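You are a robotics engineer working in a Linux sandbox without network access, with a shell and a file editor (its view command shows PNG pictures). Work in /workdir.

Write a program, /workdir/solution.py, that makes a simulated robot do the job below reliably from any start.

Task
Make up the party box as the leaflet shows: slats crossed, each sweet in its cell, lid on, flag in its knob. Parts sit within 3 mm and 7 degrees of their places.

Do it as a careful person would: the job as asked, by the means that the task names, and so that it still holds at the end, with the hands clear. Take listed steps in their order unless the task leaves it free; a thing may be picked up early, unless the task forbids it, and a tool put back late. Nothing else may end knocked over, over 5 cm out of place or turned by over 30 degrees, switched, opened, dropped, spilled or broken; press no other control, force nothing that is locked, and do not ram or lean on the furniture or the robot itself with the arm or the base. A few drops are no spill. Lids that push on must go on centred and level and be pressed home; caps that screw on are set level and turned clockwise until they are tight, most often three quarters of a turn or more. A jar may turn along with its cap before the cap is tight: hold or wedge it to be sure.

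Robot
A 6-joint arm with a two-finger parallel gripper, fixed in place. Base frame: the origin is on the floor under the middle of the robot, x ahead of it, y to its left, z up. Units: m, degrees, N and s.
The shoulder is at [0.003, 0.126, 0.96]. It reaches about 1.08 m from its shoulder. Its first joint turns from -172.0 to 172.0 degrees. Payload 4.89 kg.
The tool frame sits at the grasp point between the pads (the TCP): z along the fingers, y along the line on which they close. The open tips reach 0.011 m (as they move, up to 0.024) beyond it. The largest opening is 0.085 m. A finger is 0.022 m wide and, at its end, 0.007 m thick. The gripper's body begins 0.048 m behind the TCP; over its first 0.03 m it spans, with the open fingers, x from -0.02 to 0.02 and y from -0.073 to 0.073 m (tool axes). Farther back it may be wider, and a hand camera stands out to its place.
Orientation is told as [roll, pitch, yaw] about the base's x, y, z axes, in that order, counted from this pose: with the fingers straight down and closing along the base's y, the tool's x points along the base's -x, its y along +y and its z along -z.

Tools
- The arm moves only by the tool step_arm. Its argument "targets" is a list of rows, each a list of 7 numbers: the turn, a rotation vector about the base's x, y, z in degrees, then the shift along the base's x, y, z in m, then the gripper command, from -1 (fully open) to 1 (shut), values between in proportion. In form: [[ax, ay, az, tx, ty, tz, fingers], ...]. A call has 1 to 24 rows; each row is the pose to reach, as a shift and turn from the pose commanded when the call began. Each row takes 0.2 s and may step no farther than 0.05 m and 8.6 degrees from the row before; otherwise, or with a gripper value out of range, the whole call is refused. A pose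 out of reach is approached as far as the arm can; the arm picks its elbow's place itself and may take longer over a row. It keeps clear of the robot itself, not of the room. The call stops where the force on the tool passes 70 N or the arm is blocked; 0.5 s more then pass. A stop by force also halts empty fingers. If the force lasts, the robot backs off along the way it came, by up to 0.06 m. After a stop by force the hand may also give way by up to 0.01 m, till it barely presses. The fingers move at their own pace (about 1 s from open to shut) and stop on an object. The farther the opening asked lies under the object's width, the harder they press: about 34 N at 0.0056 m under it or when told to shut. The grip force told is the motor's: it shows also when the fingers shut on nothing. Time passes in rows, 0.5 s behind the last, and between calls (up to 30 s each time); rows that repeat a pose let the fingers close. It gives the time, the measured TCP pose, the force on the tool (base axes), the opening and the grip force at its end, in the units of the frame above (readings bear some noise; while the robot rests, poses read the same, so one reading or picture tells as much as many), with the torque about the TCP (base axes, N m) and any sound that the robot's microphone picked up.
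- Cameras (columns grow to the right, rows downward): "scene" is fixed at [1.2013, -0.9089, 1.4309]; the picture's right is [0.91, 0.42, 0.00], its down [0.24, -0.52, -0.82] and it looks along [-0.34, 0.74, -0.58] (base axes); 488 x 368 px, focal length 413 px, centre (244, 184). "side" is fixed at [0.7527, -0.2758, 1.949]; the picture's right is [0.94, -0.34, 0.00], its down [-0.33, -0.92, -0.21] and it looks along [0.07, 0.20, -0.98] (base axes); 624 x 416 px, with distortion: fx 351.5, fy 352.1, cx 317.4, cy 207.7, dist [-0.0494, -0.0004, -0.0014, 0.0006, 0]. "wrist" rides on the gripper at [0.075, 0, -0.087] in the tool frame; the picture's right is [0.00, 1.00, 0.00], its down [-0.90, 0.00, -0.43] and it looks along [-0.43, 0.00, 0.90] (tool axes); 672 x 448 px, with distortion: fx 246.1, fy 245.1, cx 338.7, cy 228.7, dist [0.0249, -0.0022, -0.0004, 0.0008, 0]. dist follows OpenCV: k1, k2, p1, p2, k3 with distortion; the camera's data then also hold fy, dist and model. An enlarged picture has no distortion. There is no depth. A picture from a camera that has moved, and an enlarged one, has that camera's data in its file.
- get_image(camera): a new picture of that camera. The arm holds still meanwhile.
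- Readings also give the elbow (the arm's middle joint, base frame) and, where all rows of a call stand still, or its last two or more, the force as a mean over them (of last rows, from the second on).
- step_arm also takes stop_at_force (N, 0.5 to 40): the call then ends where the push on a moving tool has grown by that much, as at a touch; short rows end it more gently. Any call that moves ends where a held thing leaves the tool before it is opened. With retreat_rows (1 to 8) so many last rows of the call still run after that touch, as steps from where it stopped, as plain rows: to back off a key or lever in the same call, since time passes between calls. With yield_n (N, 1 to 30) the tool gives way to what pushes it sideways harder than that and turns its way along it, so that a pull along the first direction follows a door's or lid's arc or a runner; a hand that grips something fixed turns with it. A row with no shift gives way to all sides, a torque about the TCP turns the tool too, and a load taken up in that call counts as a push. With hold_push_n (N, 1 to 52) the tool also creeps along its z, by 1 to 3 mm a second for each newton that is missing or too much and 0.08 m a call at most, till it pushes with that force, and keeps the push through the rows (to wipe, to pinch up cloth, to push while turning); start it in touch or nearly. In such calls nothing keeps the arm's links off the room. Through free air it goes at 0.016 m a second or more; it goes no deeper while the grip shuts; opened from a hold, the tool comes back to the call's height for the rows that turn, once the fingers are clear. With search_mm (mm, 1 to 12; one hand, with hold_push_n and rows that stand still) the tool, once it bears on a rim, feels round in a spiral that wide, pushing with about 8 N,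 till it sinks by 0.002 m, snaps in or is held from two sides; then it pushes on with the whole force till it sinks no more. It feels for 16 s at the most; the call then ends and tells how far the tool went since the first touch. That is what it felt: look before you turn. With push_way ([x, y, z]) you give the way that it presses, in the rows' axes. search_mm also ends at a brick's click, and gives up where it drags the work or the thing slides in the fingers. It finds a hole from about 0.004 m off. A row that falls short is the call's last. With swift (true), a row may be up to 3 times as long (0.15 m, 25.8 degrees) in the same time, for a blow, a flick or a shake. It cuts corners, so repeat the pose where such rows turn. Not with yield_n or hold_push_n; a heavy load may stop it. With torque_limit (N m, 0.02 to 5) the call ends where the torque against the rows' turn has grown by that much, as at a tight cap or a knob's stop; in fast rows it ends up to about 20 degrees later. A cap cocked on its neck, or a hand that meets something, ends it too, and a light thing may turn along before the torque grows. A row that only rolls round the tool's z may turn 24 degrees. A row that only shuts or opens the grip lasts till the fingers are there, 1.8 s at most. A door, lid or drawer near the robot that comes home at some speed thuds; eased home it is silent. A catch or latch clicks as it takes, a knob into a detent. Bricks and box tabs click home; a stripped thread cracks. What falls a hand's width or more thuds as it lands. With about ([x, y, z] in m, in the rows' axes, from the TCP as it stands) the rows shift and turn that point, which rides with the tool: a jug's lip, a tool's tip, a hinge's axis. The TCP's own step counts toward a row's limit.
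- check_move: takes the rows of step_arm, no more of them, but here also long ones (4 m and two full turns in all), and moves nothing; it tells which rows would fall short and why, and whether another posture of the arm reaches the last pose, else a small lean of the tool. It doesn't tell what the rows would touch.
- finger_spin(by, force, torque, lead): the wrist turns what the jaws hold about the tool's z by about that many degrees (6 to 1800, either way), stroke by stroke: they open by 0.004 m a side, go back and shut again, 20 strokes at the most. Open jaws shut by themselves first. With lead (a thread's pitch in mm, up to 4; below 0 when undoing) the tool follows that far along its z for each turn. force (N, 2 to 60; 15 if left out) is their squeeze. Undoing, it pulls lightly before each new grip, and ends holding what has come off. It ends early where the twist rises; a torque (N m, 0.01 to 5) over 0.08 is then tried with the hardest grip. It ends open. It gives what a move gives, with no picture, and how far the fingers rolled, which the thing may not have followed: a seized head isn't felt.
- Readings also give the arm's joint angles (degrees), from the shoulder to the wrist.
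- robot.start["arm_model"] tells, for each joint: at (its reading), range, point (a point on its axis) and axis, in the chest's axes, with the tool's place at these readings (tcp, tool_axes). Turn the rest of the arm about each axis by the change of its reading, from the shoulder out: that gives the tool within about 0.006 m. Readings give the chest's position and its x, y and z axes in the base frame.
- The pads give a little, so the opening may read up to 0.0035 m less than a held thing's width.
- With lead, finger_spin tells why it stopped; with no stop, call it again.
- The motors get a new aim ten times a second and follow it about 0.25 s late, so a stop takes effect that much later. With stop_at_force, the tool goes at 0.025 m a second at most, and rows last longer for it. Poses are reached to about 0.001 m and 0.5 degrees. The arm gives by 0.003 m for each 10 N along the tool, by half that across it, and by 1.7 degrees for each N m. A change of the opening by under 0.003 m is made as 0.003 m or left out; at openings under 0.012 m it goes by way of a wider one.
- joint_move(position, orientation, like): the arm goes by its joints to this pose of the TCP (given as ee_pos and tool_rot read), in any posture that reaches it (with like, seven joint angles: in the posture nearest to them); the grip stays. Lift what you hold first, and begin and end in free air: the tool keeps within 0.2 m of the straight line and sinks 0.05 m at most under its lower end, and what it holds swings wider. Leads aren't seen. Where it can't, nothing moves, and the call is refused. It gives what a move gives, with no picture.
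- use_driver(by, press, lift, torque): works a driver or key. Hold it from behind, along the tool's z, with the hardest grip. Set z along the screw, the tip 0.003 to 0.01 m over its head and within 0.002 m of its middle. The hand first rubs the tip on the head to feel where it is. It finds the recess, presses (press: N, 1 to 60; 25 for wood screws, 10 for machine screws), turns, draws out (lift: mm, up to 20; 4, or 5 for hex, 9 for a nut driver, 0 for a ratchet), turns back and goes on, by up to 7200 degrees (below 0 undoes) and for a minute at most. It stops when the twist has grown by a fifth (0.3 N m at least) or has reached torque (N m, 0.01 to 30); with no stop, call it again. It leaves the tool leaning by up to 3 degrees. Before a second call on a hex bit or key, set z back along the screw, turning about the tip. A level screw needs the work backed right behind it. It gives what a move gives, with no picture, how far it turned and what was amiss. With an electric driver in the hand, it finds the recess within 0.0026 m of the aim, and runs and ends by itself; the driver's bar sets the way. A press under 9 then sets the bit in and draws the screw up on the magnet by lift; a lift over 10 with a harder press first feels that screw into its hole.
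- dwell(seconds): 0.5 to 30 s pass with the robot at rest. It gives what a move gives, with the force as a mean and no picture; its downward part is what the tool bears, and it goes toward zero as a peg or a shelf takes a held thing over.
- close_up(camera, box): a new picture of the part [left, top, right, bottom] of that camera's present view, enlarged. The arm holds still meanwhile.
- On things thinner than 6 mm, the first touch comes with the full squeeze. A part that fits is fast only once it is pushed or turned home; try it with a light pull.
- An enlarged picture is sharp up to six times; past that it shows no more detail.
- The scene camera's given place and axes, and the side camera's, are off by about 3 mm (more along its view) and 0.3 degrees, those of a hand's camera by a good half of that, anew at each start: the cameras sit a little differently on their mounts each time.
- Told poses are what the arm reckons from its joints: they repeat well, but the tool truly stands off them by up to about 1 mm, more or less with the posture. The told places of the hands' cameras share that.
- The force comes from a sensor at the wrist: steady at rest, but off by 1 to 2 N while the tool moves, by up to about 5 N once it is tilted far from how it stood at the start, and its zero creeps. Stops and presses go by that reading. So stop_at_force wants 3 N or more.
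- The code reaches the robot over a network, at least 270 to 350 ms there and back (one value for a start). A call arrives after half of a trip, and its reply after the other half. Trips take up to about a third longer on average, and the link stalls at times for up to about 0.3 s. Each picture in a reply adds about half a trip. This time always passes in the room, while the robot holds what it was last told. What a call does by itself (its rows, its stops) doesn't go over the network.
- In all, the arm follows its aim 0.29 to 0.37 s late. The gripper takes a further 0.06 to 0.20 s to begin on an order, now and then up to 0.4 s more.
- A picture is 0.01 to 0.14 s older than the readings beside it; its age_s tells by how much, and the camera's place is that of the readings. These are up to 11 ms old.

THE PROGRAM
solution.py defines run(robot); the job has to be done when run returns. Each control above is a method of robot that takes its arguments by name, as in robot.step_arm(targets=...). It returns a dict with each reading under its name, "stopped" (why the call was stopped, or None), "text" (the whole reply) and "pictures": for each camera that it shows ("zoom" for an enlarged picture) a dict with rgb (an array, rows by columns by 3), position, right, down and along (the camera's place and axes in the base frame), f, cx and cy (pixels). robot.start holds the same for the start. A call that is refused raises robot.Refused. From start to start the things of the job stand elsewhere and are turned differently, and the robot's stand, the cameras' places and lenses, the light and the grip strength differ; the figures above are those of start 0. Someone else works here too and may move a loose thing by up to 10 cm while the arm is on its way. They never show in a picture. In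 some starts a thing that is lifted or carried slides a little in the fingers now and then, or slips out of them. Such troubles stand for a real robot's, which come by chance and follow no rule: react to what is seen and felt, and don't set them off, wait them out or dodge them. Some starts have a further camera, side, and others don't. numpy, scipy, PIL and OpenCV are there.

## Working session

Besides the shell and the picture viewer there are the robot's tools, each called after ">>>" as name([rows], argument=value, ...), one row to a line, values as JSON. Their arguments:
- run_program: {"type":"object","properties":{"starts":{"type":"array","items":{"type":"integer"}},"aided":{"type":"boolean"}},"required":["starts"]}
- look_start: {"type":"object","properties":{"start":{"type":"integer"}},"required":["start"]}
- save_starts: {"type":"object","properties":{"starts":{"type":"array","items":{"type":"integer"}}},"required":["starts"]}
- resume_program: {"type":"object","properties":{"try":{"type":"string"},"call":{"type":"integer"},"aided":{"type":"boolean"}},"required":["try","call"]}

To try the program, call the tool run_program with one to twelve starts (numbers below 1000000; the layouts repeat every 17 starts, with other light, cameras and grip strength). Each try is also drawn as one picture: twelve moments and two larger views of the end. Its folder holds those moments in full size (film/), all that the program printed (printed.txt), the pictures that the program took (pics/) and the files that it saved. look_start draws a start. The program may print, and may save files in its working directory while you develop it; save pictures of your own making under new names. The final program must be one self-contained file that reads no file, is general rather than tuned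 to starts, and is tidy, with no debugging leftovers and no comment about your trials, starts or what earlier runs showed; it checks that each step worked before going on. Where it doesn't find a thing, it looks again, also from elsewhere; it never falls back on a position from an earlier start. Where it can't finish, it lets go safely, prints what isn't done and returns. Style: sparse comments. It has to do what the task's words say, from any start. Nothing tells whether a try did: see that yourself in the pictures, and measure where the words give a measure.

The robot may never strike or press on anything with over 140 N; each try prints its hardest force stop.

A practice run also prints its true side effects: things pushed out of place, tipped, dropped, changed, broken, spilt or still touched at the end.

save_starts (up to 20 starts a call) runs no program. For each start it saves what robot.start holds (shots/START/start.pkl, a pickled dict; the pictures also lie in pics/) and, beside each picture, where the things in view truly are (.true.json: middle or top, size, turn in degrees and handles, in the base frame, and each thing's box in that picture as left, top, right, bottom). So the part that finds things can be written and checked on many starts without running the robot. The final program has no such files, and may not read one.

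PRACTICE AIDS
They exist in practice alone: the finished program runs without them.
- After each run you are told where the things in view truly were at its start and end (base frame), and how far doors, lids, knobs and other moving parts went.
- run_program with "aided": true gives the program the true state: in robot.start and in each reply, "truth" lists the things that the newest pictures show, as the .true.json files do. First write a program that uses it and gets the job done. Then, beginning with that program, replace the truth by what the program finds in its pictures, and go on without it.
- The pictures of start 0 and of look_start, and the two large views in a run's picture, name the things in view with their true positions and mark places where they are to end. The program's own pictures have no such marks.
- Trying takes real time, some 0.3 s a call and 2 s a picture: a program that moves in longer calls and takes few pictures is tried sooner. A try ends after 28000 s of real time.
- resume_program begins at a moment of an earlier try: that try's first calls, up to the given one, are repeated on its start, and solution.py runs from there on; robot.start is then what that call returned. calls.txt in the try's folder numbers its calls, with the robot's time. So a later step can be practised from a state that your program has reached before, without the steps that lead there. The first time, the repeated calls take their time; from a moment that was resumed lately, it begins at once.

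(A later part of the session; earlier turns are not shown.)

>>> resume_program(try="068_start209", call=454, aided=true)

```text
start 209: the program ran to its end; ended at 1446 s after 122 calls; force stops 0; side effects: none; picture: runs/073_start209/film.png
truly, at the start (base frame, m): divider slat middle [0.71, 0.065, 0.764], turned 180.0 degrees; divider slat middle [0.71, 0.105, 0.764], turned 180.0 degrees; divider slat middle [0.71, 0.145, 0.764], turned 180.0 degrees; divider slat middle [0.71, 0.185, 0.764], turned 180.0 degrees; chocolate sweet middle [0.918, -0.014, 0.757], turned -20.0 degrees; chocolate sweet middle [0.761, -0.055, 0.769], turned -63.0 degrees; chocolate sweet middle [0.678, -0.055, 0.769], turned 1.0 degrees; chocolate sweet middle [0.944, -0.27, 0.756], turned -58.0 degrees; coconut sweet middle [0.936, -0.152, 0.756], turned -147.0 degrees; coconut sweet middle [0.625, -0.154, 0.769], turned 163.0 degrees; peanut fudge middle [0.72, 0.006, 0.768], turned 2.0 degrees; peanut fudge middle [0.642, 0.026, 0.768], turned -92.0 degrees; strawberry sweet middle [0.705, 0.259, 0.757], turned -140.0 degrees; window lid middle [0.738, -0.585, 0.785], turned 2.0 degrees; little flag middle [0.66, -0.393, 0.794], turned 90.0 degrees; sweets leaflet middle [0.457, -0.215, 0.873], turned 90.0 degrees
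truly, at the end (base frame, m): divider slat middle [0.805, -0.232, 0.77], turned -90.0 degrees; divider slat middle [0.748, -0.232, 0.77], turned 90.0 degrees; divider slat middle [0.777, -0.26, 0.77], turned -180.0 degrees; divider slat middle [0.777, -0.203, 0.77], turned -180.0 degrees; chocolate sweet middle [0.832, -0.176, 0.775], turned -20.0 degrees; chocolate sweet middle [0.833, -0.288, 0.775], turned -101.0 degrees; chocolate sweet middle [0.72, -0.287, 0.775], turned 169.0 degrees; chocolate sweet middle [0.721, -0.175, 0.775], turned -47.0 degrees; coconut sweet middle [0.721, -0.232, 0.775], turned 21.0 degrees; coconut sweet middle [0.832, -0.232, 0.775], turned 158.0 degrees; peanut fudge middle [0.72, 0.006, 0.768], turned 2.0 degrees; peanut fudge middle [0.642, 0.026, 0.768], turned -92.0 degrees; strawberry sweet middle [0.705, 0.26, 0.757], turned -139.0 degrees; window lid middle [0.738, -0.585, 0.785], turned 2.0 degrees; little flag middle [0.66, -0.394, 0.794], turned 90.0 degrees; yellow t-shirt middle [0.462, 0.146, 0.772], its own corners (two of the hem, then the upper outer ends) [[0.541, 0.15, 0.741], [0.469, 0.142, 0.741], [0.413, 0.244, 0.741], [0.517, 0.069, 0.741]], the middle of its top edge [0.378, 0.169, 0.745], 20% lying open
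([-1, 0, -15], 0)
0.0363 [0.1, 0.1] ([0, 1, -45], 0) ([0, 1, -45], 0) | 0.036 [0.3, 0.5] ([0, 1, -14], 0) ([-1, 0, -14], 0) | 0.036 [0.1, 0.6] ([-1, 1, -15], 0) ([-1, 1, -14], 1) | 0.036 [0.4, 0.3] ([0, 0, -14], 0) ([0, 0, -15], 0) | 0.0357 [0.4, 0.4] ([-1, 0, -17], 1) ([-1, 1, -17], 2) | 0.0357 [0.0, 0.1] ([0, 0, -17], 0) ([-1, 1, -17], 2) | 0.0357 [0.1, 0.0] ([-1, 1, -17], 1) ([-1, 1, -18], 1) | 0.0357 [0.1, 0.1] ([-1, 2, -45], 0) ([-1, 2, -45], 0) | 0.0353 [0.8, 1.8] ([0, 1, -14], 0) ([-1, 1, -15], 0) | 0.0353 [0.6, 0.6] ([-1, 0, -15], 0) ([-1, 0, -15], 1) | 
0.2 
 0.0341: 0.1 0.1 0.0 0.1 0.0 
 0.0337: 1.0 0.8 1.3 1.4 1.0 
90 0.0357: 0.0 0.0 0.0 
90 0.0353: 1.4 0.7 0.8 
90 0.0349: 1.8 0.7 0.8
```

```bash
cd /workdir; ls; cat mk.sh; diff -r src src_067 && echo same; wc -l src/*.py; grep -n "cradle" -r src
```

```text
__pycache__
base.py
bench.py
dv.py
e1.py
e2.py
e3.py
e4.py
e5.py
e6.py
e7.py
e8.py
ed.py
fixes.pkl
g1.py
g2.py
g3.py
g4.py
geo.py
kin.py
lg.sh
logh.py
m1.png
mk.sh
mont.py
p1.py
p2.py
p3.py
p4.py
pics
probe.sh
probe2.sh
res.py
runs
rv.py
s1.txt
s2.txt
shots
sim.py
solution.py
src
src_018
src_046
src_054
src_060
src_067
start0
stress.sh
t1.py
t10.py
t10b.py
t11.py
t12.py
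t13.py
t14.py
t15.py
t16.py
t17.py
t18.py
t19.py
t2.py
t20.py
t21.py
t22.py
t23.py
t24.py
t25.py
t26.py
t27.py
t28.py
t29.py
t3.py
t30.py
t31.py
t32.py
t33.py
t4.py
t40.py
t41.py
t42.py
t43.py
t44.py
t45.py
t5.py
t50.py
t51.py
t52.py
t53.py
t54.py
t55.py
t56.py
t57.py
t6.py
t7.py
t8.py
t9.py
tl.sh
tort.py
tt.sh
tx.py
v
vis.py
wrap.py
x.tmp
x1.py
x2.py
x3.py
x4.py
x5.py
#!/bin/bash
cd /workdir; if [ "$1" = final ]; then cat src/[a-y]_*.py > solution.py; else cat src/*.py > solution.py; fi; python -m py_compile solution.py && wc -l solution.py
same
   83 src/a_geo.py
  158 src/b_models.py
  176 src/c_view.py
  142 src/d_fit.py
  360 src/e_world.py
  117 src/f_arm.py
  308 src/g_plan.py
  474 src/h_job.py
  105 src/z_dev.py
 1923 total
src/f_arm.py:94:    def cradle(self, width):
src/h_job.py:150:        close = partial(arm.cradle, grasp.width + .0015 * shallow) if thing.kind == SOFT else partial(arm.clasp, grasp.width)
```

```bash
cd /workdir; cat src/f_arm.py
```

```text
# ---------------------------------------------------------------- the arm

BASE = np.array([.06, 0, .96])
UPPER_ARM, FOREARM, STRETCH, WIDEST = .425, .392, .81, .085


def split(T):
    """A tool pose as position, lean and yaw, the yaw counted the way the wrist can turn."""
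    lean = unit(np.cross(-Z, T[:3, 2])) * angle(-Z, T[:3, 2])
    midway = heading(T[:3, 3] - BASE) - 11
    yaw = heading(-spin(-np.radians(lean)) @ T[:3, 0])
    return np.r_[T[:3, 3], lean[:2], midway + wrap(yaw - midway)]


def join(x):
    return pose(spin(np.radians([*x[3:5], 0])), x[:3]) @ hand(x[5])


def glide(poses, step, swing):
    """Tool poses along the way through these, at most step metres and swing degrees apart."""
    marks, way = [split(T) for T in poses], []
    for a, b in zip(marks, marks[1:]):
        count = int(max(norm((b - a)[:3]) / step, norm((b - a)[3:]) / swing)) + 1
        way += [join(x) for x in np.linspace(a, b, count + 1)[1:]]
    return np.array(way)


def links(tools):
    """The reach to spare at each tool pose (-1 if it is awkward), and centres and radii of spheres that cover the arm there."""
    z = tools[:, :3, 2]
    wrist = tools[:, :3, 3] - .242 * z - BASE
    swing = np.arctan2(wrist[:, 1], wrist[:, 0]) - np.arcsin(.134 / np.maximum(norm(wrist[:, :2], axis=1), .2))
    out = np.c_[np.cos(swing), np.sin(swing), 0 * swing]
    side = np.cross(Z, out)
    stub = unit(np.cross(z, side))
    fore = wrist - .1 * stub - .134 * side
    bend = np.arccos(np.clip(((fore ** 2).sum(1) - UPPER_ARM ** 2 - FOREARM ** 2) / (2 * UPPER_ARM * FOREARM), -1, 1))
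    pitch = np.arctan2((fore * out).sum(1), fore[:, 2]) - np.arctan2(np.sin(bend), UPPER_ARM / FOREARM + np.cos(bend))
    elbow = UPPER_ARM * (out * np.sin(pitch)[:, None] + Z * np.cos(pitch)[:, None])
    tubes = [(.138 * side, elbow + .138 * side, .05, 12), (elbow + .027 * side, elbow + .147 * side, .058, 4),
             (elbow + .007 * side, fore + .007 * side, .04, 18), (fore - .035 * side, fore + .13 * side, .042, 8),
             (wrist - .11 * stub, wrist + .01 * stub, .04, 6), (wrist - .02 * z, wrist + .1 * z, .042, 6)]
    centres = np.concatenate([np.linspace(a, b, count, axis=1) for a, b, _, count in tubes], 1)
    radii = np.concatenate([[radius] * count for _, _, radius, count in tubes])
    handy = (np.degrees(bend) < 145) & ((stub * tools[:, :3, 0]).sum(1) < .96) & (abs((z * side).sum(1)) < .9)
    return np.where(handy, STRETCH - norm(fore, axis=1), -1), centres + BASE, radii


def within_reach(tool, margin=0):
    """The tool pose, drawn toward the robot if it is too far out."""
    spare = links(tool[None])[0][0] - margin
    return shift(*1.3 * spare * unit((tool[:3, 3] - BASE) * (1, 1, 0))) @ tool if -1 < spare < 0 else tool


class Arm:
    def __init__(self, robot):
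        self.robot, self.mount = robot, MOUNT
        self.load = self.grip = None
        self.read(robot.start)
        self.aim, self.opening = self.T, min(self.width, WIDEST)

    def read(self, reply):
        self.T = pose(Rotation.from_euler('xyz', reply['tool_rot'], degrees=True).as_matrix(), reply['ee_pos']) @ DOWN
        self.width, self.force = max(reply['grip_width'], 0), reply['grip_force']
        self.holding = self.width > .0012 and self.force > 1.5

    def send(self, poses, **options):
        fingers = float(np.clip(1 - 2 * self.opening / WIDEST, -1, 1))
        rows = [[*Rotation.from_matrix(T[:3, :3] @ self.aim[:3, :3].T).as_rotvec(degrees=True).tolist(),
                 *(T - self.aim)[:3, 3].tolist(), fingers] for T in poses]
        reply = self.robot.step_arm(targets=rows, **options)
        self.read(reply)
        wanted, reached = split(poses[-1]), split(self.T)
        if reply['stopped'] or norm((reached - wanted)[:3]) > .0007 or norm((reached - wanted)[3:]) > .7:
            self.aim = self.T
        else:
            # Commanded poses add up exactly, while each reading carries its own rounding.
            self.aim = join(.7 * wanted + .3 * reached)
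        if self.load and ('left the tool' in str(reply['stopped']) if self.load.kind == SOFT else not self.holding):
            self.load = None
            raise Setback('it slipped out of the fingers')
        return not reply['stopped']

    def move(self, *goals, step=.045, touch=None, **options):
        """Goes through the goals; false if stopped short, as by a push of `touch` newtons."""
        poses = glide([self.aim, *goals], step, 7.5)
        options.update({'stop_at_force': touch} if touch else {})
        return all(self.send(poses[k:k + 24], **options) for k in range(0, len(poses), 24))

    def fingers(self, opening):
        self.opening = opening
        self.send([self.aim])

    def cradle(self, width):
        """Closes on a soft thing bit by bit, till the motor just feels it."""
        for under in np.arange(.0013, .008, .0004):
            self.fingers(width + .003)
            self.fingers(width - under)
            if self.force > 1:
                return True
        return False

    def clasp(self, width):
        """Closes on a thing of about this width, no harder than it takes."""
        for under in (.005, .0065, .008):
            self.fingers(width - under if width > .01 else 0)
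            if self.force > 3:
                return self.holding and abs(self.width - width) < .009
            self.fingers(width + .003)
        return False

    def view(self, box=None):
        reply = self.robot.close_up(camera='wrist', box=box) if box else self.robot.get_image(camera='wrist')
        fingers = Thing('gripper', self.T, gripper(round(self.width, 3)))
        return View(reply['pictures']['zoom' if box else 'wrist'], self.T @ self.mount, [fingers])
```

```bash
cd /workdir; cat src/h_job.py
```

```text
# ---------------------------------------------------------------- the job

STEPS = [(0, 1), (2, 3), (4, 5, 6, 7), (8, 9), (10, 11, 12), (LID,), (FLAG,)]
TOLERANCE = {'slat': .003, 'lid': .003, 'flag': .0025, **{kind: .0018 for kind in CELLS}}
PLAY = {'slat': (.001, .0002, .004, .3, 1.5, .2), 'lid': (.002, .0003, .004, 1, 3, 2), 'flag': (.001, .0003, .004, 1, 2, 1)}
TRIES = {'slat': (0,), 'flag': (0, .0015, -.0015, .003, -.003)}
SURVEY = [(-.09, .33, .34, 0, 8), (-.09, 0, .34, 0, 8), (-.09, -.3, .34, 0, 8), (-.04, -.33, .31, 90, 0),
          (-.02, .08, .31, 90, 0), (0, .42, .31, -90, 0), (0, -.05, .31, -90, 0)]
ASIDES = [(-.03, -.49), (-.06, -.49), (-.03, -.42), (-.03, -.25)]


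def fallen_first(things):
    """Slats that stand are left alone while another has fallen over."""
    return [t for t in things if t.kind == 'slat' and abs(t.tilt - 90) < 80] or things


class Job:
    def __init__(self, robot):
        self.robot, self.arm = robot, Arm(robot)
        self.world = self.home = None
        self.patience = 300
        self.surveys, self.complete, self.reviewed = 0, True, False

    # Looking

    def view(self):
        return self.world.screen(self.arm.view())

    def confirm(self, thing, view, needed=PLAUSIBLE):
        seen = fit(copy(thing), [view], self.world.around(thing), (.003, .003, .0002, 0, 0, 2), reaches=(6, 3, 2))
        if seen.match < needed or norm(seen.p - thing.p) > .004:
            raise Setback(f'the {thing.kind} has moved')

    def look(self, things):
        views = []
        for _ in range(2):
            self.travel(viewpoint(self.world, things, self.arm.aim, views), WIDEST)
            views.append(self.view())
        return views

    def measure(self, things, views):
        for thing in things:
            expected = copy(thing)
            if self.world.measure(thing, views).match < PLAUSIBLE:
                self.world.refuted.append(expected)
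                raise Setback(f'the {thing.kind} is not where it was')
            thing.inspected = True

    def inspect(self, thing):
        if thing in self.world.boxed():
            return self.inspect_box([thing])
        self.measure([thing], self.look([thing]))

    def inspect_box(self, things):
        """Measures the box and these things in it from close by."""
        views = self.look(things + self.world.all('box'))
        self.world.track_box(views)
        self.measure(things, views)

    def find_board(self):
        for _ in range(3):
            board = find_board([View(self.robot.get_image(camera='scene')['pictures']['scene'])])
            board = board or find_board([self.arm.view()])
            if board:
                return board
            self.arm.move(at(hand(RNG.uniform(-30, 30), 15), (.55, RNG.uniform(-.3, .1), 1.12)))
        raise Setback('the board is not in sight')

    def survey(self):
        """Finds everything from above; later surveys look from other places as well."""
        arm = self.arm
        if not self.world:
            arm.move(at(arm.aim, (*arm.aim[:2, 3], 1.12)))
            self.world = World(self.find_board())
        world, views = self.world, []
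        for x, y, z, yaw, tilt in SURVEY:
            vary = RNG.uniform(-1, 1, 3) * (self.surveys > 0)
            tool = world.board.T @ shift(x + .04 * vary[0], y + .06 * vary[1], z) @ hand(yaw + 30 * vary[2], tilt)
            with suppress(Setback):
                self.travel(within_reach(tool, .015), WIDEST)
            views.append(arm.view())
        self.surveys += 1
        world.survey(views)
        if not world.one('box') or not world.one('leaflet'):
            world.things = []
            raise Setback('the box or the leaflet is not in sight')
        complete, self.complete = self.complete, len(world.things) == sum(COUNTS.values())
        if complete and not self.complete:
            raise Setback('not everything is in sight')
        if self.home is None:
            self.home = world.one('leaflet').T
        if arm.mount is MOUNT:
            self.calibrate()
        self.inspect_box([t for t in world.boxed() if t.kind in ('lid', 'flag') or not world.covered()])

    def calibrate(self):
        """Finds the camera's mount from the fingers, seen against the box's floor, and then the board's height."""
        arm, world, box = self.arm, self.world, self.world.one('box')
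        self.travel(viewpoint(world, [box], hand(0), []), WIDEST)
        view = arm.view()
        pads = view.project(apply(arm.T, np.array(list(product(both(.011), both(.052), (-.026, .014))))))
        middle, half = (pads.min(0) + pads.max(0)) / 2, .56 * np.ptp(pads[:, 0]) * view.size / view.size[0]
        mount, quality = calibrated(arm.view([int(v) for v in (*middle - half, *middle + half)]), arm.T)
        arm.mount = mount if quality > .5 else MOUNT.copy()
        views = self.look([box])
        if fit(box, views, world.things, (.005, .005, .005, 0, 0, 3), reaches=(12, 6, 4, 2, 2), blur=0).match > SURE:
            lift = shift(0, 0, box.p[2] - world.board.p[2])
            for thing in (world.board, *world.around(box)):
                thing.T = lift @ thing.T

    # Moving things

    def travel(self, tool, opening=None):
        arm = self.arm
        load = arm.load and (arm.load, arm.grip)
        first, middle, second = route(self.world, arm.aim, tool, max(arm.width, opening or 0), load)
        arm.opening = opening or arm.opening
        if not arm.move(first, first, middle, second, second, tool) or norm((arm.T - tool)[:3, 3]) > .005:
            raise Setback('the arm did not get there')

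    def raised(self, tool):
        """The tool lifted so that its load clears what lies on the table."""
        load = self.arm.load
        gap = self.world.table + CRUISE - lowest(tool @ self.arm.grip, load.parts)
        return shift(0, 0, .008 if load.kind == 'leaflet' else max(gap, .03)) @ tool

    def lower(self, tool, touch, beyond):
        """Goes down till it bears; tells how far above the goal that was."""
        self.arm.move(shift(0, 0, -beyond) @ tool, step=.004, touch=touch)
        return self.arm.T[2, 3] - tool[2, 3]

    def release(self, opening, pat=None):
        """Lets go and draws back; a pat between the fingertips first sets the thing straight."""
        arm = self.arm
        if arm.load:
            arm.load.T, arm.load = arm.T @ arm.grip, None
        for width in (opening, pat, opening) if pat else (opening,):
            arm.fingers(width)
        arm.move(within_reach(shift(0, 0, .015) @ arm.aim @ shift(0, 0, -.04)), step=.012)

    def grip(self, thing, grasp):
        arm, tool, misses = self.arm, grasp.tool, len(self.world.missed)
        self.travel(tool @ shift(0, 0, -STANDOFF), grasp.opening)
        if thing.kind != 'leaflet':
            self.confirm(thing, self.view(), FAINT)
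        arm.move(tool @ shift(0, 0, -.035))
        shallow = thing.kind in ('slat', 'flag') and grasp.width > .01 or self.world.cell(thing) is not None
        deeper = .002 * (misses % 3) + .0035 * shallow
        arm.move(shift(0, 0, -deeper) @ tool, step=.006, touch=5)
        close = partial(arm.cradle, grasp.width + .0015 * shallow) if thing.kind == SOFT else partial(arm.clasp, grasp.width)
        if norm((arm.T - tool)[:3, 3]) > .003 + deeper or not close():
            self.world.missed.append(tool)
            self.release(grasp.opening)
            raise Setback(f'the {thing.kind} could not be gripped')
        grip = inv(arm.T) @ tool @ grasp.grip
        arm.load, arm.grip = thing, at(grasp.grip, grip[:3, 3] + Y * (grasp.grip - grip)[1, 3])

    def lift(self):
        """Raises the load; a picture has to tell whether a soft one came along."""
        arm, thing = self.arm, self.arm.load
        arm.move(within_reach(self.raised(arm.aim)), step=.01)
        if thing.kind == SOFT and np.argmax(likeness(SOFT, np.array([arm.T @ arm.grip, thing.T]), [self.view()])):
            arm.load = None
            self.world.missed.append(thing.T @ inv(arm.grip))
            raise Setback(f'the {SOFT} stayed behind')
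        self.world.refuted, self.world.missed = [], []

    def find_load(self, view):
        """Measures how the load sits in the fingers; a lid or flag may have swung between the pads, and a lid spun."""
        arm, kind = self.arm, self.arm.load.kind
        swings = [turn(Y, degrees) @ arm.grip for degrees in (-12, 12, -24, 24) if kind != 'slat']
        spins = [arm.grip @ turn(Z, degrees) for degrees in range(9, 90, 9) if kind == 'lid']
        best = None
        for grip in [arm.grip] + spins + swings:
            seen = fit(Thing(kind, arm.T @ grip), [view], self.world.around(arm.load), PLAY[kind], arm.T)
            best = seen if best is None or seen.match > 1.1 * best.match else best
            if best.match > SURE:
                break
        if best.match < PLAUSIBLE - .08:
            raise Setback(f'the {kind} has slid in the fingers')
        arm.grip = inv(arm.T) @ best.T

    def sight(self, seat):
        """Measures the load in the fingers and where it is to go."""
        arm, world, thing = self.arm, self.world, self.arm.load
        thing.T = arm.T @ arm.grip
        view = self.view()
        if thing.kind in PLAY:
            self.find_load(view)
        thing.T = arm.T @ arm.grip
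        if seat == FLAG:
            if fit(world.one('lid'), [view], world.around(), (.002, .002, .0002, 0, 0, 1)).match < PLAUSIBLE:
                raise Setback('the lid is not where it was')
        elif seat is not None:
            self.confirm(world.one('box'), view, FAINT if seat == LID else PLAUSIBLE)

    def toe_in(self, tool):
        """Hooks one end of the slat into its groove and draws it against the wall; returns the tool's goal."""
        slat = tool @ self.arm.grip
        ways = []
        for toe in (-tool[:3, 0], tool[:3, 0]):
            frame = at(turn(Z, heading(slat[:3, 0] * np.sign(slat[:3, 0] @ toe))), slat[:3, 3])
            ways.append(np.array([frame @ shift(x, 0, z) @ turn(Y, pitch) @ inv(frame) @ tool for x, z, pitch in (
                (-.0015, .036, 4), (-.0015, .028, 4), (.002, .028, 4), (.002, .028, 4), (.0015, .022, 0), (.001, .015, 0), (.001, 0, 0))]))
        way = max(ways, key=lambda way: np.sum(links(way)[0] > 0))
        self.arm.move(*way[:-1], step=.004)
        return way[-1]

    def plant(self, tool):
        """Lowers the flag into the knob, draws the lid a little one way with it and rests it on the hole's other side,
        where friction keeps it nearly upright."""
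        arm, seat = self.arm, self.world.seat(FLAG)
        arm.move(shift(0, 0, .002) @ tool, step=.0015, touch=6)
        if arm.T[2, 3] - tool[2, 3] > .008:
            return False
        side = 1 if arm.load.nudges % 2 else -1
        arm.move(*(seat @ shift(x * side, 0, z) @ turn(Y, lean * side) @ inv(seat) @ tool for x, z, lean in (
            *[(-.0025, .0015, 0)] * 3, *[(-.0007, .0015, 1.3)] * 2, (-.0007, -.001, 1.3))), step=.001)
        return True

    def insert(self, tool, width):
        """Lowers the load into its seat; false if it bears too soon."""
        kind = self.arm.load.kind
        if kind == 'slat':
            return self.lower(self.toe_in(tool), 8, .004) < .006
        if kind == 'lid':
            return self.lower(tool, 12, .004) < .006
        if kind == 'flag':
            return self.plant(tool)
        return self.lower(above(self.world.rim - .005, tool, width), 4, 0) < .009

    def seat(self, plan):
        arm, world, kind, number = self.arm, self.world, plan.thing.kind, plan.goal.seat
        turned = at(inv(world.seat(number)) @ plan.goal.T, (0, 0, 0))
        for aside in TRIES.get(kind, (0, 0, 0)):
            self.travel(self.raised(world.seat(number) @ turned @ inv(arm.grip)))
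            self.sight(number)
            tool = world.seat(number) @ turned @ inv(arm.grip)
            tool = shift(*aside * np.cross(Z, tool[:3, 1])) @ tool
            self.travel(self.raised(tool))
            if not self.insert(tool, plan.grasp.width):
                arm.move(self.raised(tool), step=.008)
            elif kind in CELLS:
                return self.release(max(plan.grasp.width, arm.width) + .003, pat=.03 if kind == SOFT else .026)
            else:
                return self.release(plan.grasp.opening)
        raise Setback(f'the {kind} does not go in')

    def set_down(self, T, grasp):
        arm, slat = self.arm, self.arm.load.kind == 'slat'
        self.travel(self.raised(T @ inv(arm.grip)))
        if arm.load.kind in PLAY:
            self.sight(None)
        if slat and grasp.width > .01:
            self.lower(above(self.world.table, T @ inv(arm.grip), .026), 4, 0)
            self.release(.028)
        else:
            self.lower(T @ inv(arm.grip), 10 if slat else 4, .002)
            self.release(grasp.opening)

    def prop_up(self, slat):
        """Pushes the foot of a slat that leans on the board's edge till it is nearly upright."""
        arm, edge = self.arm, leaning_edge(self.world, slat)
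        tools = pushes(edge)
        behind = shift(*-.02 * edge[:3, 0]) @ tools
        gaps = np.minimum(access(self.world, tools, .06, [slat]), access(self.world, behind, .06, [slat]))
        slat.nudges += 1
        if gaps.max() > CLEAR:
            tool, behind = tools[np.argmax(gaps)], behind[np.argmax(gaps)]
            self.travel(shift(0, 0, STANDOFF) @ behind, .06)
            arm.move(behind, step=.008, touch=5)
            rise = shift(0, 0, np.clip(arm.T[2, 3] - behind[2, 3], 0, .01))
            arm.move(rise @ behind, rise @ tool, step=.002, touch=15)
            arm.move(rise @ behind, shift(0, 0, STANDOFF) @ behind, step=.008)
            lean = min(slat.tilt, 180 - slat.tilt)
            slat.T = edge @ shift(-.002, 0, .012) @ turn(Y, 18 - lean) @ at(inv(edge) @ slat.T, (0, 0, 0))
            self.inspect(slat)

    def centre(self, sweet):
        """Eases a sweet to the middle of its cell with the fingertips."""
        arm, world = self.arm, self.world
        width = {'fudge': .028, SOFT: .0235}.get(sweet.kind, .017)
        opening = .036 + 2 * norm((sweet.p - world.cell(sweet))[:2])
        tools = nudges(world, sweet, width)
        free = np.flatnonzero(access(world, tools, opening, [sweet]) > CLEAR)
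        sweet.nudges += 1
        if len(free):
            self.travel(shift(0, 0, .03) @ tools[free[0]], opening)
            if self.lower(tools[free[0]], 4, 0) < .002:
                arm.fingers(width)
            self.release(opening)
            self.inspect_box([sweet])

    def drag(self, thing):
        """Draws a thing that cannot be gripped a little way with the fingertips."""
        arm = self.arm
        tool, move = drags(self.world, thing)
        self.travel(shift(0, 0, STANDOFF) @ tool, .012)
        arm.fingers(0)
        if abs(self.lower(tool, 3, .004)) < .005:
            arm.move(move @ arm.aim, step=.003, hold_push_n=3)
        arm.move(shift(0, 0, STANDOFF) @ arm.aim, step=.012)
        raise Setback(f'the {thing.kind} had to be drawn clear')

    def straighten(self, flag):
        """Takes hold of the flag where it leans in the knob and plants it anew."""
        flag.nudges += 1
        plan = self.plan_for(flag, 'seat', {FLAG})
        if plan:
            self.grip(flag, plan.grasp)
            self.sight(None)
            self.plant(plan.goal.T @ inv(self.arm.grip))
            self.release(plan.grasp.opening)
            self.inspect(flag)

    def carry_out(self, plan):
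        thing, grasp, goal = plan.thing, plan.grasp, plan.goal
        self.reviewed &= thing.kind in ('flag', 'leaflet')
        self.grip(thing, grasp)
        self.lift()
        thing.nudges = 0
        for other in self.world.things:
            other.inspected = False
        try:
            if goal.seat is None:
                self.set_down(goal.T, grasp)
            else:
                self.seat(plan)
                thing.T = at(thing.T, self.world.seat(goal.seat)[:3, 3])
        except Setback:
            if self.arm.load:
                self.set_down(grasp.tool @ grasp.grip, grasp)
            raise
        self.reviewed |= goal.seat == LID
        self.inspect(thing)

    # Deciding

    def take_stock(self):
        """Notes which seats are filled, the lid's only over contents seen to be right; returns the things in them."""
        world = self.world
        occupants = {number: world.occupant(number, TOLERANCE[kind], number in world.done) for number, (kind, _) in enumerate(SEATS)}
        if not self.reviewed:
            occupants[LID] = None
        world.done = {number for number, thing in occupants.items() if thing}
        return list(occupants.values())

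    def plan_for(self, thing, mode, seats):
        world, now = self.world, self.arm.aim
        if mode == 'seat':
            own = [number for number in seats if SEATS[number][0] == thing.kind]
            possible = own and (thing.kind not in CELLS or thing.tilt < 4) and (thing.kind != 'lid' or self.reviewed)
            return possible and best_plan(world, thing, partial(seat_goals, world, thing, own), now)
        if mode == 'upright':
            if thing.kind not in ('slat', *CELLS):
                return None
            spots = (leaning_sites if thing.kind == 'slat' else free_spots)(world, thing)
            return best_plan(world, thing, partial(upright_goals, thing, spots, min(seats) < 2), now)
        standing = thing.kind == 'slat' and abs(thing.tilt - 90) > 60
        goals = parking_goals(thing, [(0, thing.T @ turn(X, 35 * standing))], free_spots(world, thing))
        return best_plan(world, thing, lambda grasp: goals, now)

    def leaflet_plan(self, T):
        goal = Goal(0, at(T, (*T[:2, 3], self.world.table + .001)), None)
        return best_plan(self.world, self.world.one('leaflet'), lambda grasp: [goal], self.arm.aim)

    def choose(self, things, seats):
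        """The next move: straight to a seat if possible, else one that prepares for it; the leaflet makes way if it must."""
        leaflet = self.world.one('leaflet')
        here = leaflet.T
        places = [here] + [T for T in [self.home] + [self.home @ shift(*aside) for aside in ASIDES] if norm((T - here)[:3, 3]) > .02]
        for mode, place in product(('seat', 'upright', 'move'), places):
            if mode != 'seat':
                things = fallen_first(things)
            if mode == 'move' and any(thing.kind == 'slat' and not thing.inspected for thing in things):
                break
            leaflet.T, plans = at(place, (*place[:2, 3], here[2, 3])), []
            for thing in sorted(things, key=lambda t: not t.inspected):
                plan = self.plan_for(thing, mode, seats)
                plans += [plan] if plan else []
                if plan and (plan.cost < EASY or thing.inspected or place is not here):
                    break
            leaflet.T = here
            plan = min(plans, key=lambda plan: plan.cost, default=None)
            plan = self.leaflet_plan(place) if plan and plan.thing.inspected and place is not here else plan
            if plan:
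                return plan

    def leaflet_astray(self):
        leaflet = self.world and self.world.one('leaflet')
        return bool(leaflet) and self.home is not None and bool(norm(leaflet.p - self.home[:3, 3]) > .02)

    def restore_leaflet(self):
        for _ in range(3):
            if not self.leaflet_astray():
                return
            self.inspect(self.world.one('leaflet'))
            plan = self.leaflet_plan(self.home)
            if plan:
                self.carry_out(plan)
        raise Setback('the leaflet is not back in its place')

    def advance(self):
        """Does the next thing that is needed; false once every seat is filled."""
        world = self.world
        seated = self.take_stock()
        seats = next((set(step) - world.done for step in STEPS if set(step) - world.done), None)
        if not seats:
            flag = seated[FLAG]
            leaning = norm(apply(inv(world.seat(FLAG)) @ flag.T, flag.middle)[:2]) > .0016 + .0001 * flag.nudges and flag.nudges < 12
            if leaning:
                self.straighten(flag)
            return leaning
        strays = [t for t in world.boxed() if t not in seated]
        askew = [t for t in strays if world.cell(t) is not None and t.tilt < 30 and t.nudges < 4
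                 and norm((t.p - world.cell(t))[:2]) > .0015]
        loose = [t for t in world.things if t not in seated and t.kind in {SEATS[number][0] for number in seats}]
        aslant = [t for t in loose if t.kind == 'slat' and t.inspected and t.nudges < 3 and leaning_edge(world, t) is not None]
        if askew:
            self.centre(askew[0])
        elif aslant:
            self.prop_up(aslant[0])
        elif LID in seats and not (self.reviewed or strays):
            self.inspect_box(world.boxed())
            self.reviewed = True
        elif strays or loose:
            things = strays or loose
            plan = self.choose(things, seats)
            things = fallen_first(things) if all(t.inspected for t in things) else things
            thing = plan.thing if plan else min(things, key=lambda t: t.inspected)
            if not thing.inspected:
                self.inspect(thing)
            elif plan:
                self.carry_out(plan)
            else:
                self.drag(things[RNG.integers(len(things))])
        else:
            raise Setback(f'no {SEATS[min(seats)][0]} in sight')
        return True

    def work(self):
        self.patience -= 5
        self.survey()
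        while self.patience > 0 and self.advance():
            self.patience -= 1
        self.restore_leaflet()

    def back_off(self):
        """Lets go of anything still held, once it bears, and rises."""
        arm = self.arm
        if arm.load:
            with suppress(Setback):
                self.lower(shift(0, 0, -.3) @ arm.aim, 4, 0)
            self.release(arm.width + .015)
        arm.move(within_reach(shift(0, 0, np.clip(1.1 - arm.aim[2, 3], 0, .05)) @ arm.aim), step=.015)

    def undone(self):
        done = self.world.done if self.world else ()
        return [kind for number, (kind, _) in enumerate(SEATS) if number not in done] + ['leaflet back'] * self.leaflet_astray()


def run(robot):
    job = Job(robot)
    while job.patience > 0:
        try:
            job.work()
            break
        except Exception as trouble:
            print('Starting over from what is there:', trouble)
            job.back_off()
    with suppress(Exception):
        job.restore_leaflet()
    job.back_off()
    print('Not done: ' + ', '.join(job.undone()) if job.undone() else 'The party box is made up.')
```

```bash
cd /workdir; cat src/g_plan.py
```

```text
# ---------------------------------------------------------------- planning

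TILTS = (0, 8, -8, 16, -16, 24, -24, 32, -32, -40, -48, -56, -64)
STANDOFF, CRUISE, CLEAR, ROOMY = .05, .066, .0002, .008
EASY = 3.5
FACING = {'slat': (Y, .33), 'flag': (Y, .6), 'leaflet': (turn(Y, -LEAFLET_LEAN)[:3, 0], .65)}
Grasp = namedtuple('Grasp', 'cost tool grip width opening')
Goal = namedtuple('Goal', 'cost T seat')
Plan = namedtuple('Plan', 'cost thing grasp goal')


def room(world, tools, width, skip=(), load=None):
    """For each tool pose, the narrowest gap between the robot, with its load (thing, grip), and the world."""
    spare, centres, radii = links(tools)
    lowest = (centres[..., 2] - radii).min(1)
    gap = np.where((spare > 0) & (lowest > world.board.p[2] + .01), .02, -1)
    things = world.around(*skip)
    middles = [apply(thing.T, thing.middle) for thing in things]
    for thing, middle in zip(things, middles):
        near = (gap > -1) & (lowest < middle[2] + thing.radius)
        if near.any():
            gap[near] = np.minimum(gap[near], (thing.distance(centres[near], .1) - radii).min(1) - .012)
    for mover, grip in [(Thing('gripper', np.eye(4), gripper(round(width, 3))), np.eye(4))] + ([load] if load else []):
        live = np.flatnonzero(gap > -.01)
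        poses, shape = tools[live] @ grip, Thing(mover.kind, np.eye(4), mover.parts)
        beads = spread(poses, shape.beads)
        gap[live[(beads[..., 2] - world.floor(beads)).min(1) < CLEAR]] = -1
        for thing, middle in zip(things, middles):
            near = shape.distance(spread(inv(poses), middle[None]), 0)[:, 0] < thing.radius + .02
            if near.any():
                apart = np.minimum(thing.distance(beads[near]).min(1),
                                   shape.distance(spread(inv(poses[near]) @ thing.T, thing.corners)).min(1))
                gap[live[near]] = np.minimum(gap[live[near]], apart - .005 * (thing.kind == 'leaflet'))
    return gap


def access(world, tools, width, skip=(), load=None):
    """Room at these tool poses and on the ways in and out of them."""
    gap = room(world, tools, width, skip, load)
    for way in (tools @ shift(0, 0, -STANDOFF), shift(0, 0, STANDOFF) @ tools, tools @ shift(0, 0, -.02), shift(0, 0, .02) @ tools):
        live = gap > CLEAR
        if live.any():
            gap[live] = np.minimum(gap[live], room(world, way[live], width, skip))
    return gap


def squeeze(gap):
    """The cost of so little room."""
    return np.where(gap > CLEAR, np.interp(gap, (0, .002, ROOMY), (8, 2, 0)), np.inf)


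def lowest(T, parts):
    return min(apply(T, part.points)[:, 2].min() for part in parts)


def route(world, start, end, width, load=None):
    """The corners of a clear way: up, across and down, with detours if need be."""
    a, b = split(start), split(end)
    height = max(a[2], b[2], 0 if load or norm((b - a)[:2]) < .1 else world.table + .15)
    for attempt in range(500):
        doubt = max(attempt - 4, 0) / 500
        corners = np.array([a, (a + b) / 2, b])
        if doubt:
            corners[:, :2] += RNG.normal(size=(3, 2)) * [[.01 + .1 * doubt], [.06], [.01 + .1 * doubt]]
            corners[:, 2] += np.sqrt(RNG.random(3)) * (height + .04 + .2 * doubt * RNG.random() - corners[:, 2])
            corners[1, 3:] = a[3:] + (b - a)[3:] * RNG.random(3)
        else:
            corners[:, 2] = height + .015 * attempt
        corners = [join(x) for x in corners]
        tools = glide([start, *corners, end], .015, 5)
        spare = links(tools)[0]
        if spare.min() < min(links(start[None])[0][0], 0) - .0005:
            continue
        tools = tools[np.argmax(spare[:5] > 0):]
        near = [norm(tools[:, :3, 3] - T[:3, 3], axis=1) + .1 * norm(tools[:, :3, 0] - T[:3, 0], axis=1) for T in (start, end)]
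        margin = np.minimum(.3 * np.minimum(near[0] - .02, near[1]), .011)
        if all((room(world, tools[part], width, load[:1] if load else (), load) > margin[part]).all() for part in (np.s_[::4], np.s_[:])):
            return corners
    raise Setback('no clear way for the arm')


def holds(thing):
    """Ways to hold the thing: cost, the tool at the point to be gripped, depth past it, width, the thing once gripped."""
    T, kind = thing.T, thing.kind
    if kind in CELLS:
        frame = at(turn(Z, heading(T[:3, 2])), apply(T, -.003 * Z))
        for yaw, tilt, depth in product(range(0, 360, 5), range(-64, 37, 4), (.007, .005)):
            askew = abs(np.sin(np.radians(yaw)) * np.sin(np.radians(thing.tilt)))
            yield abs(tilt) / 10 + 4 * askew + 1500 * (.007 - depth), frame @ hand(yaw, tilt), depth, .037, T
    elif kind == 'slat':
        for roll, yaw, tilt, along in product((0, 180), (0, 180), TILTS[:7], (0, .011, -.011)):
            lean = (T @ turn(X, roll))[2, 1:3]
            for back in {0, np.clip(np.degrees(np.arctan2(*lean)), -25, 25).round()} if lean[1] > .5 else ():
                for depth in (0, -.003):
                    yield (abs(tilt) / 10 + 200 * abs(along) - 600 * depth + .02 * abs(back),
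                           T @ turn(X, roll - back) @ shift(along) @ hand(yaw, tilt), depth, .003, T @ turn(X, -back))
        for roll, yaw, tilt, along, depth in product(both(90), (0, 180), TILTS[:5], np.arange(-3, 4) * .02, (.006, .0035, .001)):
            lean = (T @ turn(X, roll))[2, 1:3]
            for back in {0, 5 * round(np.degrees(np.arctan2(*lean)) / 5)} if lean[1] > .5 else ():
                rise, width = np.abs(turn(X, back)[2, 1:3] * .024)
                yield (8 + abs(tilt) / 4 + 60 * abs(along) - 200 * depth + abs(back) / 10,
                       T @ turn(X, roll - back) @ shift(along) @ hand(yaw, tilt),
                       depth + rise / 2 - .011 * abs(np.sin(np.radians(tilt))), round(width + rise / 8, 3), T)
    elif kind == 'flag':
        for yaw, tilt in product((0, 180), range(-88, 89, 8)):
            yield abs(tilt) / 10, T @ shift(0, 0, .066) @ hand(yaw, tilt), 0, .004, T
        for yaw, tilt, (aside, depth) in product(both(90), range(-130, 131, 10), ((0, .012), (0, .001), (.009, .0007), (-.009, .0007))):
            yield (5 + abs(tilt) / 30 + 3 * (depth < .01) + 100 * abs(aside),
                   T @ shift(0, 0, .083) @ hand(yaw, tilt) @ shift(aside), depth, .038, T)
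    elif kind == 'lid':
        for yaw, tilt, depth in product(range(0, 360, 15), TILTS[:9], (.017, .013)):
            yield abs(tilt) / 10 - 200 * depth, T @ shift(0, 0, .0675) @ hand(yaw, tilt), depth, .024, T
    else:
        for yaw in both(90):
            yield 0, T @ shift(*LEAFLET_TOP) @ turn(Y, -LEAFLET_LEAN) @ hand(yaw), .025, .003, T


def cell_holds(world, sweet):
    """Ways to pinch a sweet that has sunk into a cell, given as by holds."""
    points = apply(sweet.T, np.vstack([part.scatter(1500)[0] for part in sweet.parts]))
    middle = at(level(world.one('box').T), (*world.cell(sweet)[:2], sweet.p[2]))
    for yaw, tilt, depth in product(range(0, 360, 15), TILTS[:9], (0, -.002, -.004, -.006)):
        frame = middle @ hand(yaw, tilt)
        x, y, z = apply(inv(frame), points).T
        y = y[(abs(x) < .011) & (z < depth + .002)]
        offset = (y.min() + y.max()) / 2
        for pushed in (0, offset):
            yield (3 + abs(tilt) / 10 - 300 * depth + 200 * abs(pushed), frame @ shift(0, offset - pushed), depth,
                   round(np.ptp(y), 3), shift(*-pushed * frame[:3, 1]) @ sweet.T)


def grasps(world, thing):
    """The grasps for which there is room, roughly the best first."""
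    sunk = world.cell(thing) is not None
    spare = .004 if sunk else .037 if thing.kind == 'leaflet' else .015
    options = [(cost + RNG.uniform(0, .3) + 2.5 * sum(norm((frame - tool)[:3, :3]) < .6 for tool in world.missed),
                frame @ shift(0, 0, depth - fingertip(width)), width, T)
               for cost, frame, depth, width, T in (cell_holds(world, thing) if sunk else holds(thing))]
    reached = links(np.array([option[1] for option in options]))[0] > 0
    options = sorted(compress(options, reached), key=lambda option: option[0])
    options = options[::len(options) // 1300 + 1]
    alone = copy(world)
    alone.things, alone.fixed = [thing], []
    for k in range(0, len(options), 60):
        for width in {option[2] for option in options[k:k + 60]}:
            batch = [option for option in options[k:k + 60] if option[2] == width]
            tools = np.array([option[1] for option in batch])
            gaps = access(world, tools, width + spare, [thing])
            live = gaps > CLEAR
            if live.any():
                live[live] = np.minimum(room(world, tools[live], width, [thing]),
                                        room(alone, tools[live], width + spare) + .005 * (thing.kind == 'leaflet')) > CLEAR
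            for (cost, tool, _, T), gap in compress(zip(batch, gaps), live):
                yield Grasp(cost + squeeze(gap), tool, inv(tool) @ T, width, width + spare)


def above(height, tool, width):
    """The tool raised, if need be, till its fingers are clear of this height."""
    return shift(0, 0, max(height - lowest(tool, gripper(round(width, 3))), 0)) @ tool


def seat_goals(world, thing, seats, grasp):
    goals = []
    for number in seats:
        seat = world.seat(number)
        if thing.kind in CELLS:
            if abs(grasp.grip[1, 2]) < .07:
                for yaw in range(0, 360, 90):
                    tool = seat @ turn(Z, yaw - heading(grasp.grip[1, :3])) @ inv(grasp.grip)
                    goals.append(Goal(0, above(world.rim + .003, tool, grasp.width) @ grasp.grip, number))
        elif thing.kind != 'slat' or grasp.width < .01:
            goals += [Goal(0, seat @ turn(Z, yaw), number) for yaw in range(0, 360, SYMMETRY[thing.kind])]
    return goals


def free_spots(world, thing):
    """Places on the board with room around them and within easy reach, with their costs."""
    spots = apply(world.board.T, np.array(list(product(np.arange(-.13, .131, .02), np.arange(-.4, .401, .02), [0]))))
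    free = np.min([t.distance(spots + .005 * Z, .1) + .03 * (t.kind == 'rack') for t in world.around(thing)], axis=0)
    way = norm(spots - thing.p, axis=1)
    costs = 60 * np.maximum(.055 + thing.radius - free, 0) + 10 * abs(norm((spots - BASE)[:, :2], axis=1) - .75) + 2 * way
    costs += RNG.uniform(0, .5, len(spots)) + 100 * (free < .035) + 100 * (way < .03)
    return [(costs[k], spots[k]) for k in np.argsort(costs)[:40] if costs[k] < 100]


def parking_goals(thing, attitudes, spots):
    goals = []
    for (cost, R), yaw in product(attitudes, range(0, 360, 20)):
        T = at(turn(Z, yaw) @ R, (0, 0, 0))
        T = shift(0, 0, .001 - lowest(T, thing.parts)) @ T
        goals += [Goal(cost + price + 2 * abs(T[0, 2]), shift(*spot) @ T, None) for price, spot in spots]
    return goals


def upright_goals(thing, spots, notches_up, grasp):
    """Ways to set the thing down upright, or on its side if it is upside down."""
    if thing.kind in CELLS:
        attitudes = [(tilt, hand(0, tilt) @ grasp.grip) for tilt in TILTS]
        attitudes = [(abs(tilt) / 20 + min(angle(R[:3, 2], Z), 36) / 6, R) for tilt, R in attitudes
                     if angle(R[:3, 2], Z) < (21 if thing.tilt < 118 else thing.tilt - 58)]
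        return parking_goals(thing, attitudes, spots)
    if thing.kind == 'slat' and grasp.width > .01:
        lean = shift(-.0024, 0, .0162) @ turn(Y, 40) @ turn(X, 0 if notches_up else 180)
        return [Goal(cost, edge @ lean @ turn(Z, yaw), None) for cost, edge in spots for yaw in both(90)]
    return []


def pushes(edge):
    """The open hand where it has pushed a slat that leans on this edge of the board nearly upright."""
    return np.array([edge @ shift(-.0172, 0, .0007 + fingertip(.06)) @ hand(yaw) for yaw in (0, 180)])


def leaning_sites(world, thing):
    """Frames on the table at the board's edges, x pointing into the board, where a slat can be stood up."""
    edges = [world.board.T @ turn(Z, yaw) @ shift(-depth, along, -.012)
             for yaw, depth, length in ((0, .165, .44), (90, .44, .165), (180, .165, .44), (270, .44, .165))
             for along in np.arange(.06 - length, length - .059, .03)]
    sites = []
    for edge in edges:
        takes = np.array([edge @ shift(-.001, 0, .0135 + fingertip(.003)) @ hand(yaw) for yaw in both(90)])
        cost = sum(squeeze(access(world, tools, width, [thing])).min() for tools, width in ((pushes(edge), .06), (takes, .018)))
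        if cost < np.inf:
            sites.append((cost + 3 * norm(edge[:3, 3] - thing.p) + RNG.uniform(0, .5), edge))
    return sites


def leaning_edge(world, slat):
    """The frame, as by leaning_sites, of the edge against which the slat leans too far to be gripped by its faces."""
    up = slat.T[:3, 2] * np.sign(slat.T[2, 2])
    if 24 < angle(up, Z) < 62 and abs(slat.T[2, 0]) < .06 and slat.p[2] < world.board.p[2] + .002:
        inward = unit(up * (1, 1, 0))
        corner = slat.p + (up * (world.board.p[2] - slat.p[2]) + .0015 * inward) / up[2]
        if world.board.distance(corner[None] + .006 * (inward - Z))[0] < 0:
            return at(turn(Z, heading(inward)), corner - .012 * Z)


def best_plan(world, thing, goals_for, now):
    """The cheapest of the first few pairs of grasp and goal for which there is room."""
    plans, failures = [], 0
    for grasp in grasps(world, thing):
        goals = sorted(goals_for(grasp), key=lambda goal: goal.cost)
        if not goals:
            continue
        tools = np.array([goal.T for goal in goals]) @ inv(grasp.grip)
        reached = np.flatnonzero(links(tools)[0] > 0)[:400]
        for k in range(0, len(reached), 40):
            batch = reached[k:k + 40]
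            load = (thing, grasp.grip) if goals[0].seat is None else None
            costs = squeeze(access(world, tools[batch], grasp.width + .003, [thing], load))
            yaw = split(grasp.tool)[5]
            costs += [goals[i].cost + (abs(split(tools[i])[5] - yaw) + abs(split(now)[5] - yaw)) / 200 for i in batch]
            if costs.min() < np.inf:
                plans.append(Plan(grasp.cost + costs.min(), thing, grasp, goals[batch[np.argmin(costs)]]))
                break
            failures += len(batch)
        easy = len(plans) >= 6 and (len(goals) > 40 or min(plan.cost for plan in plans) < EASY)
        if easy or len(plans) >= 24 or failures > 8000:
            break
    return min(plans, key=lambda plan: plan.cost, default=None)


def nudges(world, sweet, width):
    """Tool poses in which the closing fingertips push the sweet's top to the centre of its cell."""
    cell = world.cell(sweet)
    point = (*cell[:2], world.rim)
    tools = np.array([at(hand(heading(sweet.p - cell) + yaw, tilt), point) @ shift(0, 0, -fingertip(width))
                      for tilt in TILTS[:7] for yaw in both(90)])
    return np.array([above(world.rim + .0008, tool, width) for tool in tools])


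def drags(world, thing):
    """A tool pose with the shut fingertips on top of the thing, and a shift that brings it into freer or nearer space."""
    points, options = apply(thing.T, thing.beads), []
    others = world.around(thing) + [world.board] * int(world.floor(thing.p) < world.board.p[2])
    spots = apply(thing.T, thing.middle + (thing.high - thing.low) * RNG.uniform(-.35, .35, (200, 3)))
    for spot, course, yaw, tilt in zip(spots, *RNG.uniform(0, 360, (2, 200)), RNG.choice(TILTS[:9], 200)):
        top = points[norm((points - spot)[:, :2], axis=1) < .013, 2].max(initial=0)
        tool = at(hand(yaw, tilt), (*spot[:2], top + .011 * abs(np.sin(np.radians(tilt))))) @ shift(0, 0, -fingertip(0))
        move = (.04 if world.cell(thing) is None else .008) * turn(Z, course)[:3, 0]
        free = min(t.distance(points + k * move, .03).min() + .012 * (2 - k) for t in others for k in (.5, 1))
        remote = 30 * norm(spot + move - world.board.p) + 60 * max(norm((spot + move - BASE)[:2]), .8)
        options.append((abs(tilt) / 20 - 150 * min(free, .035) + remote, tool, shift(*move)))
    for _, tool, move in sorted(options, key=lambda option: option[0]):
        if (access(world, np.array([tool, move @ tool]), 0, [thing]) > CLEAR).all():
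            return tool, move
    raise Setback(f'no way to move the {thing.kind}')


def viewpoint(world, things, now, views):
    """A tool pose from which the camera sees the things from close by, and from the side opposite these views."""
    point = np.mean([apply(thing.T, thing.middle) for thing in things], axis=0)
    distance = .1 if len(things) > 1 else .3 if things[0].kind == 'leaflet' else min(.06 + things[0].radius / 2, .11)
    options = list(product(range(0, 360, 30), (0, 15, -15, 30, -30, -45), (0, .04, .09, .15)))
    tools = np.array([at(level(world.board.T) @ hand(yaw, tilt), point) @ shift(0, 0, -distance - more) for yaw, tilt, more in options])
    costs = np.array([abs(tilt) / 20 + 25 * more + abs(split(T)[5] - split(now)[5]) / 150 for (_, tilt, more), T in zip(options, tools)])
    sight = unit(spread(tools, MOUNT[None, :3, 3])[:, 0] - point)
    for thing in things:
        normal, needed = FACING.get(thing.kind, (Z, 0))
        costs += 20 * np.maximum(needed - abs(sight @ thing.T[:3, :3] @ normal), 0)
    for view in views:
        other = unit(view.eye - point)
        costs += np.maximum(35 - angle(sight, other), 0) / 5 + 3 * norm((sight + other)[:, :2], axis=1)
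    for k in np.argsort(costs + RNG.uniform(0, .2, len(costs))):
        if room(world, tools[k:k + 1], WIDEST)[0] > .01:
            return tools[k]
    raise Setback('it cannot be seen from close by')
```

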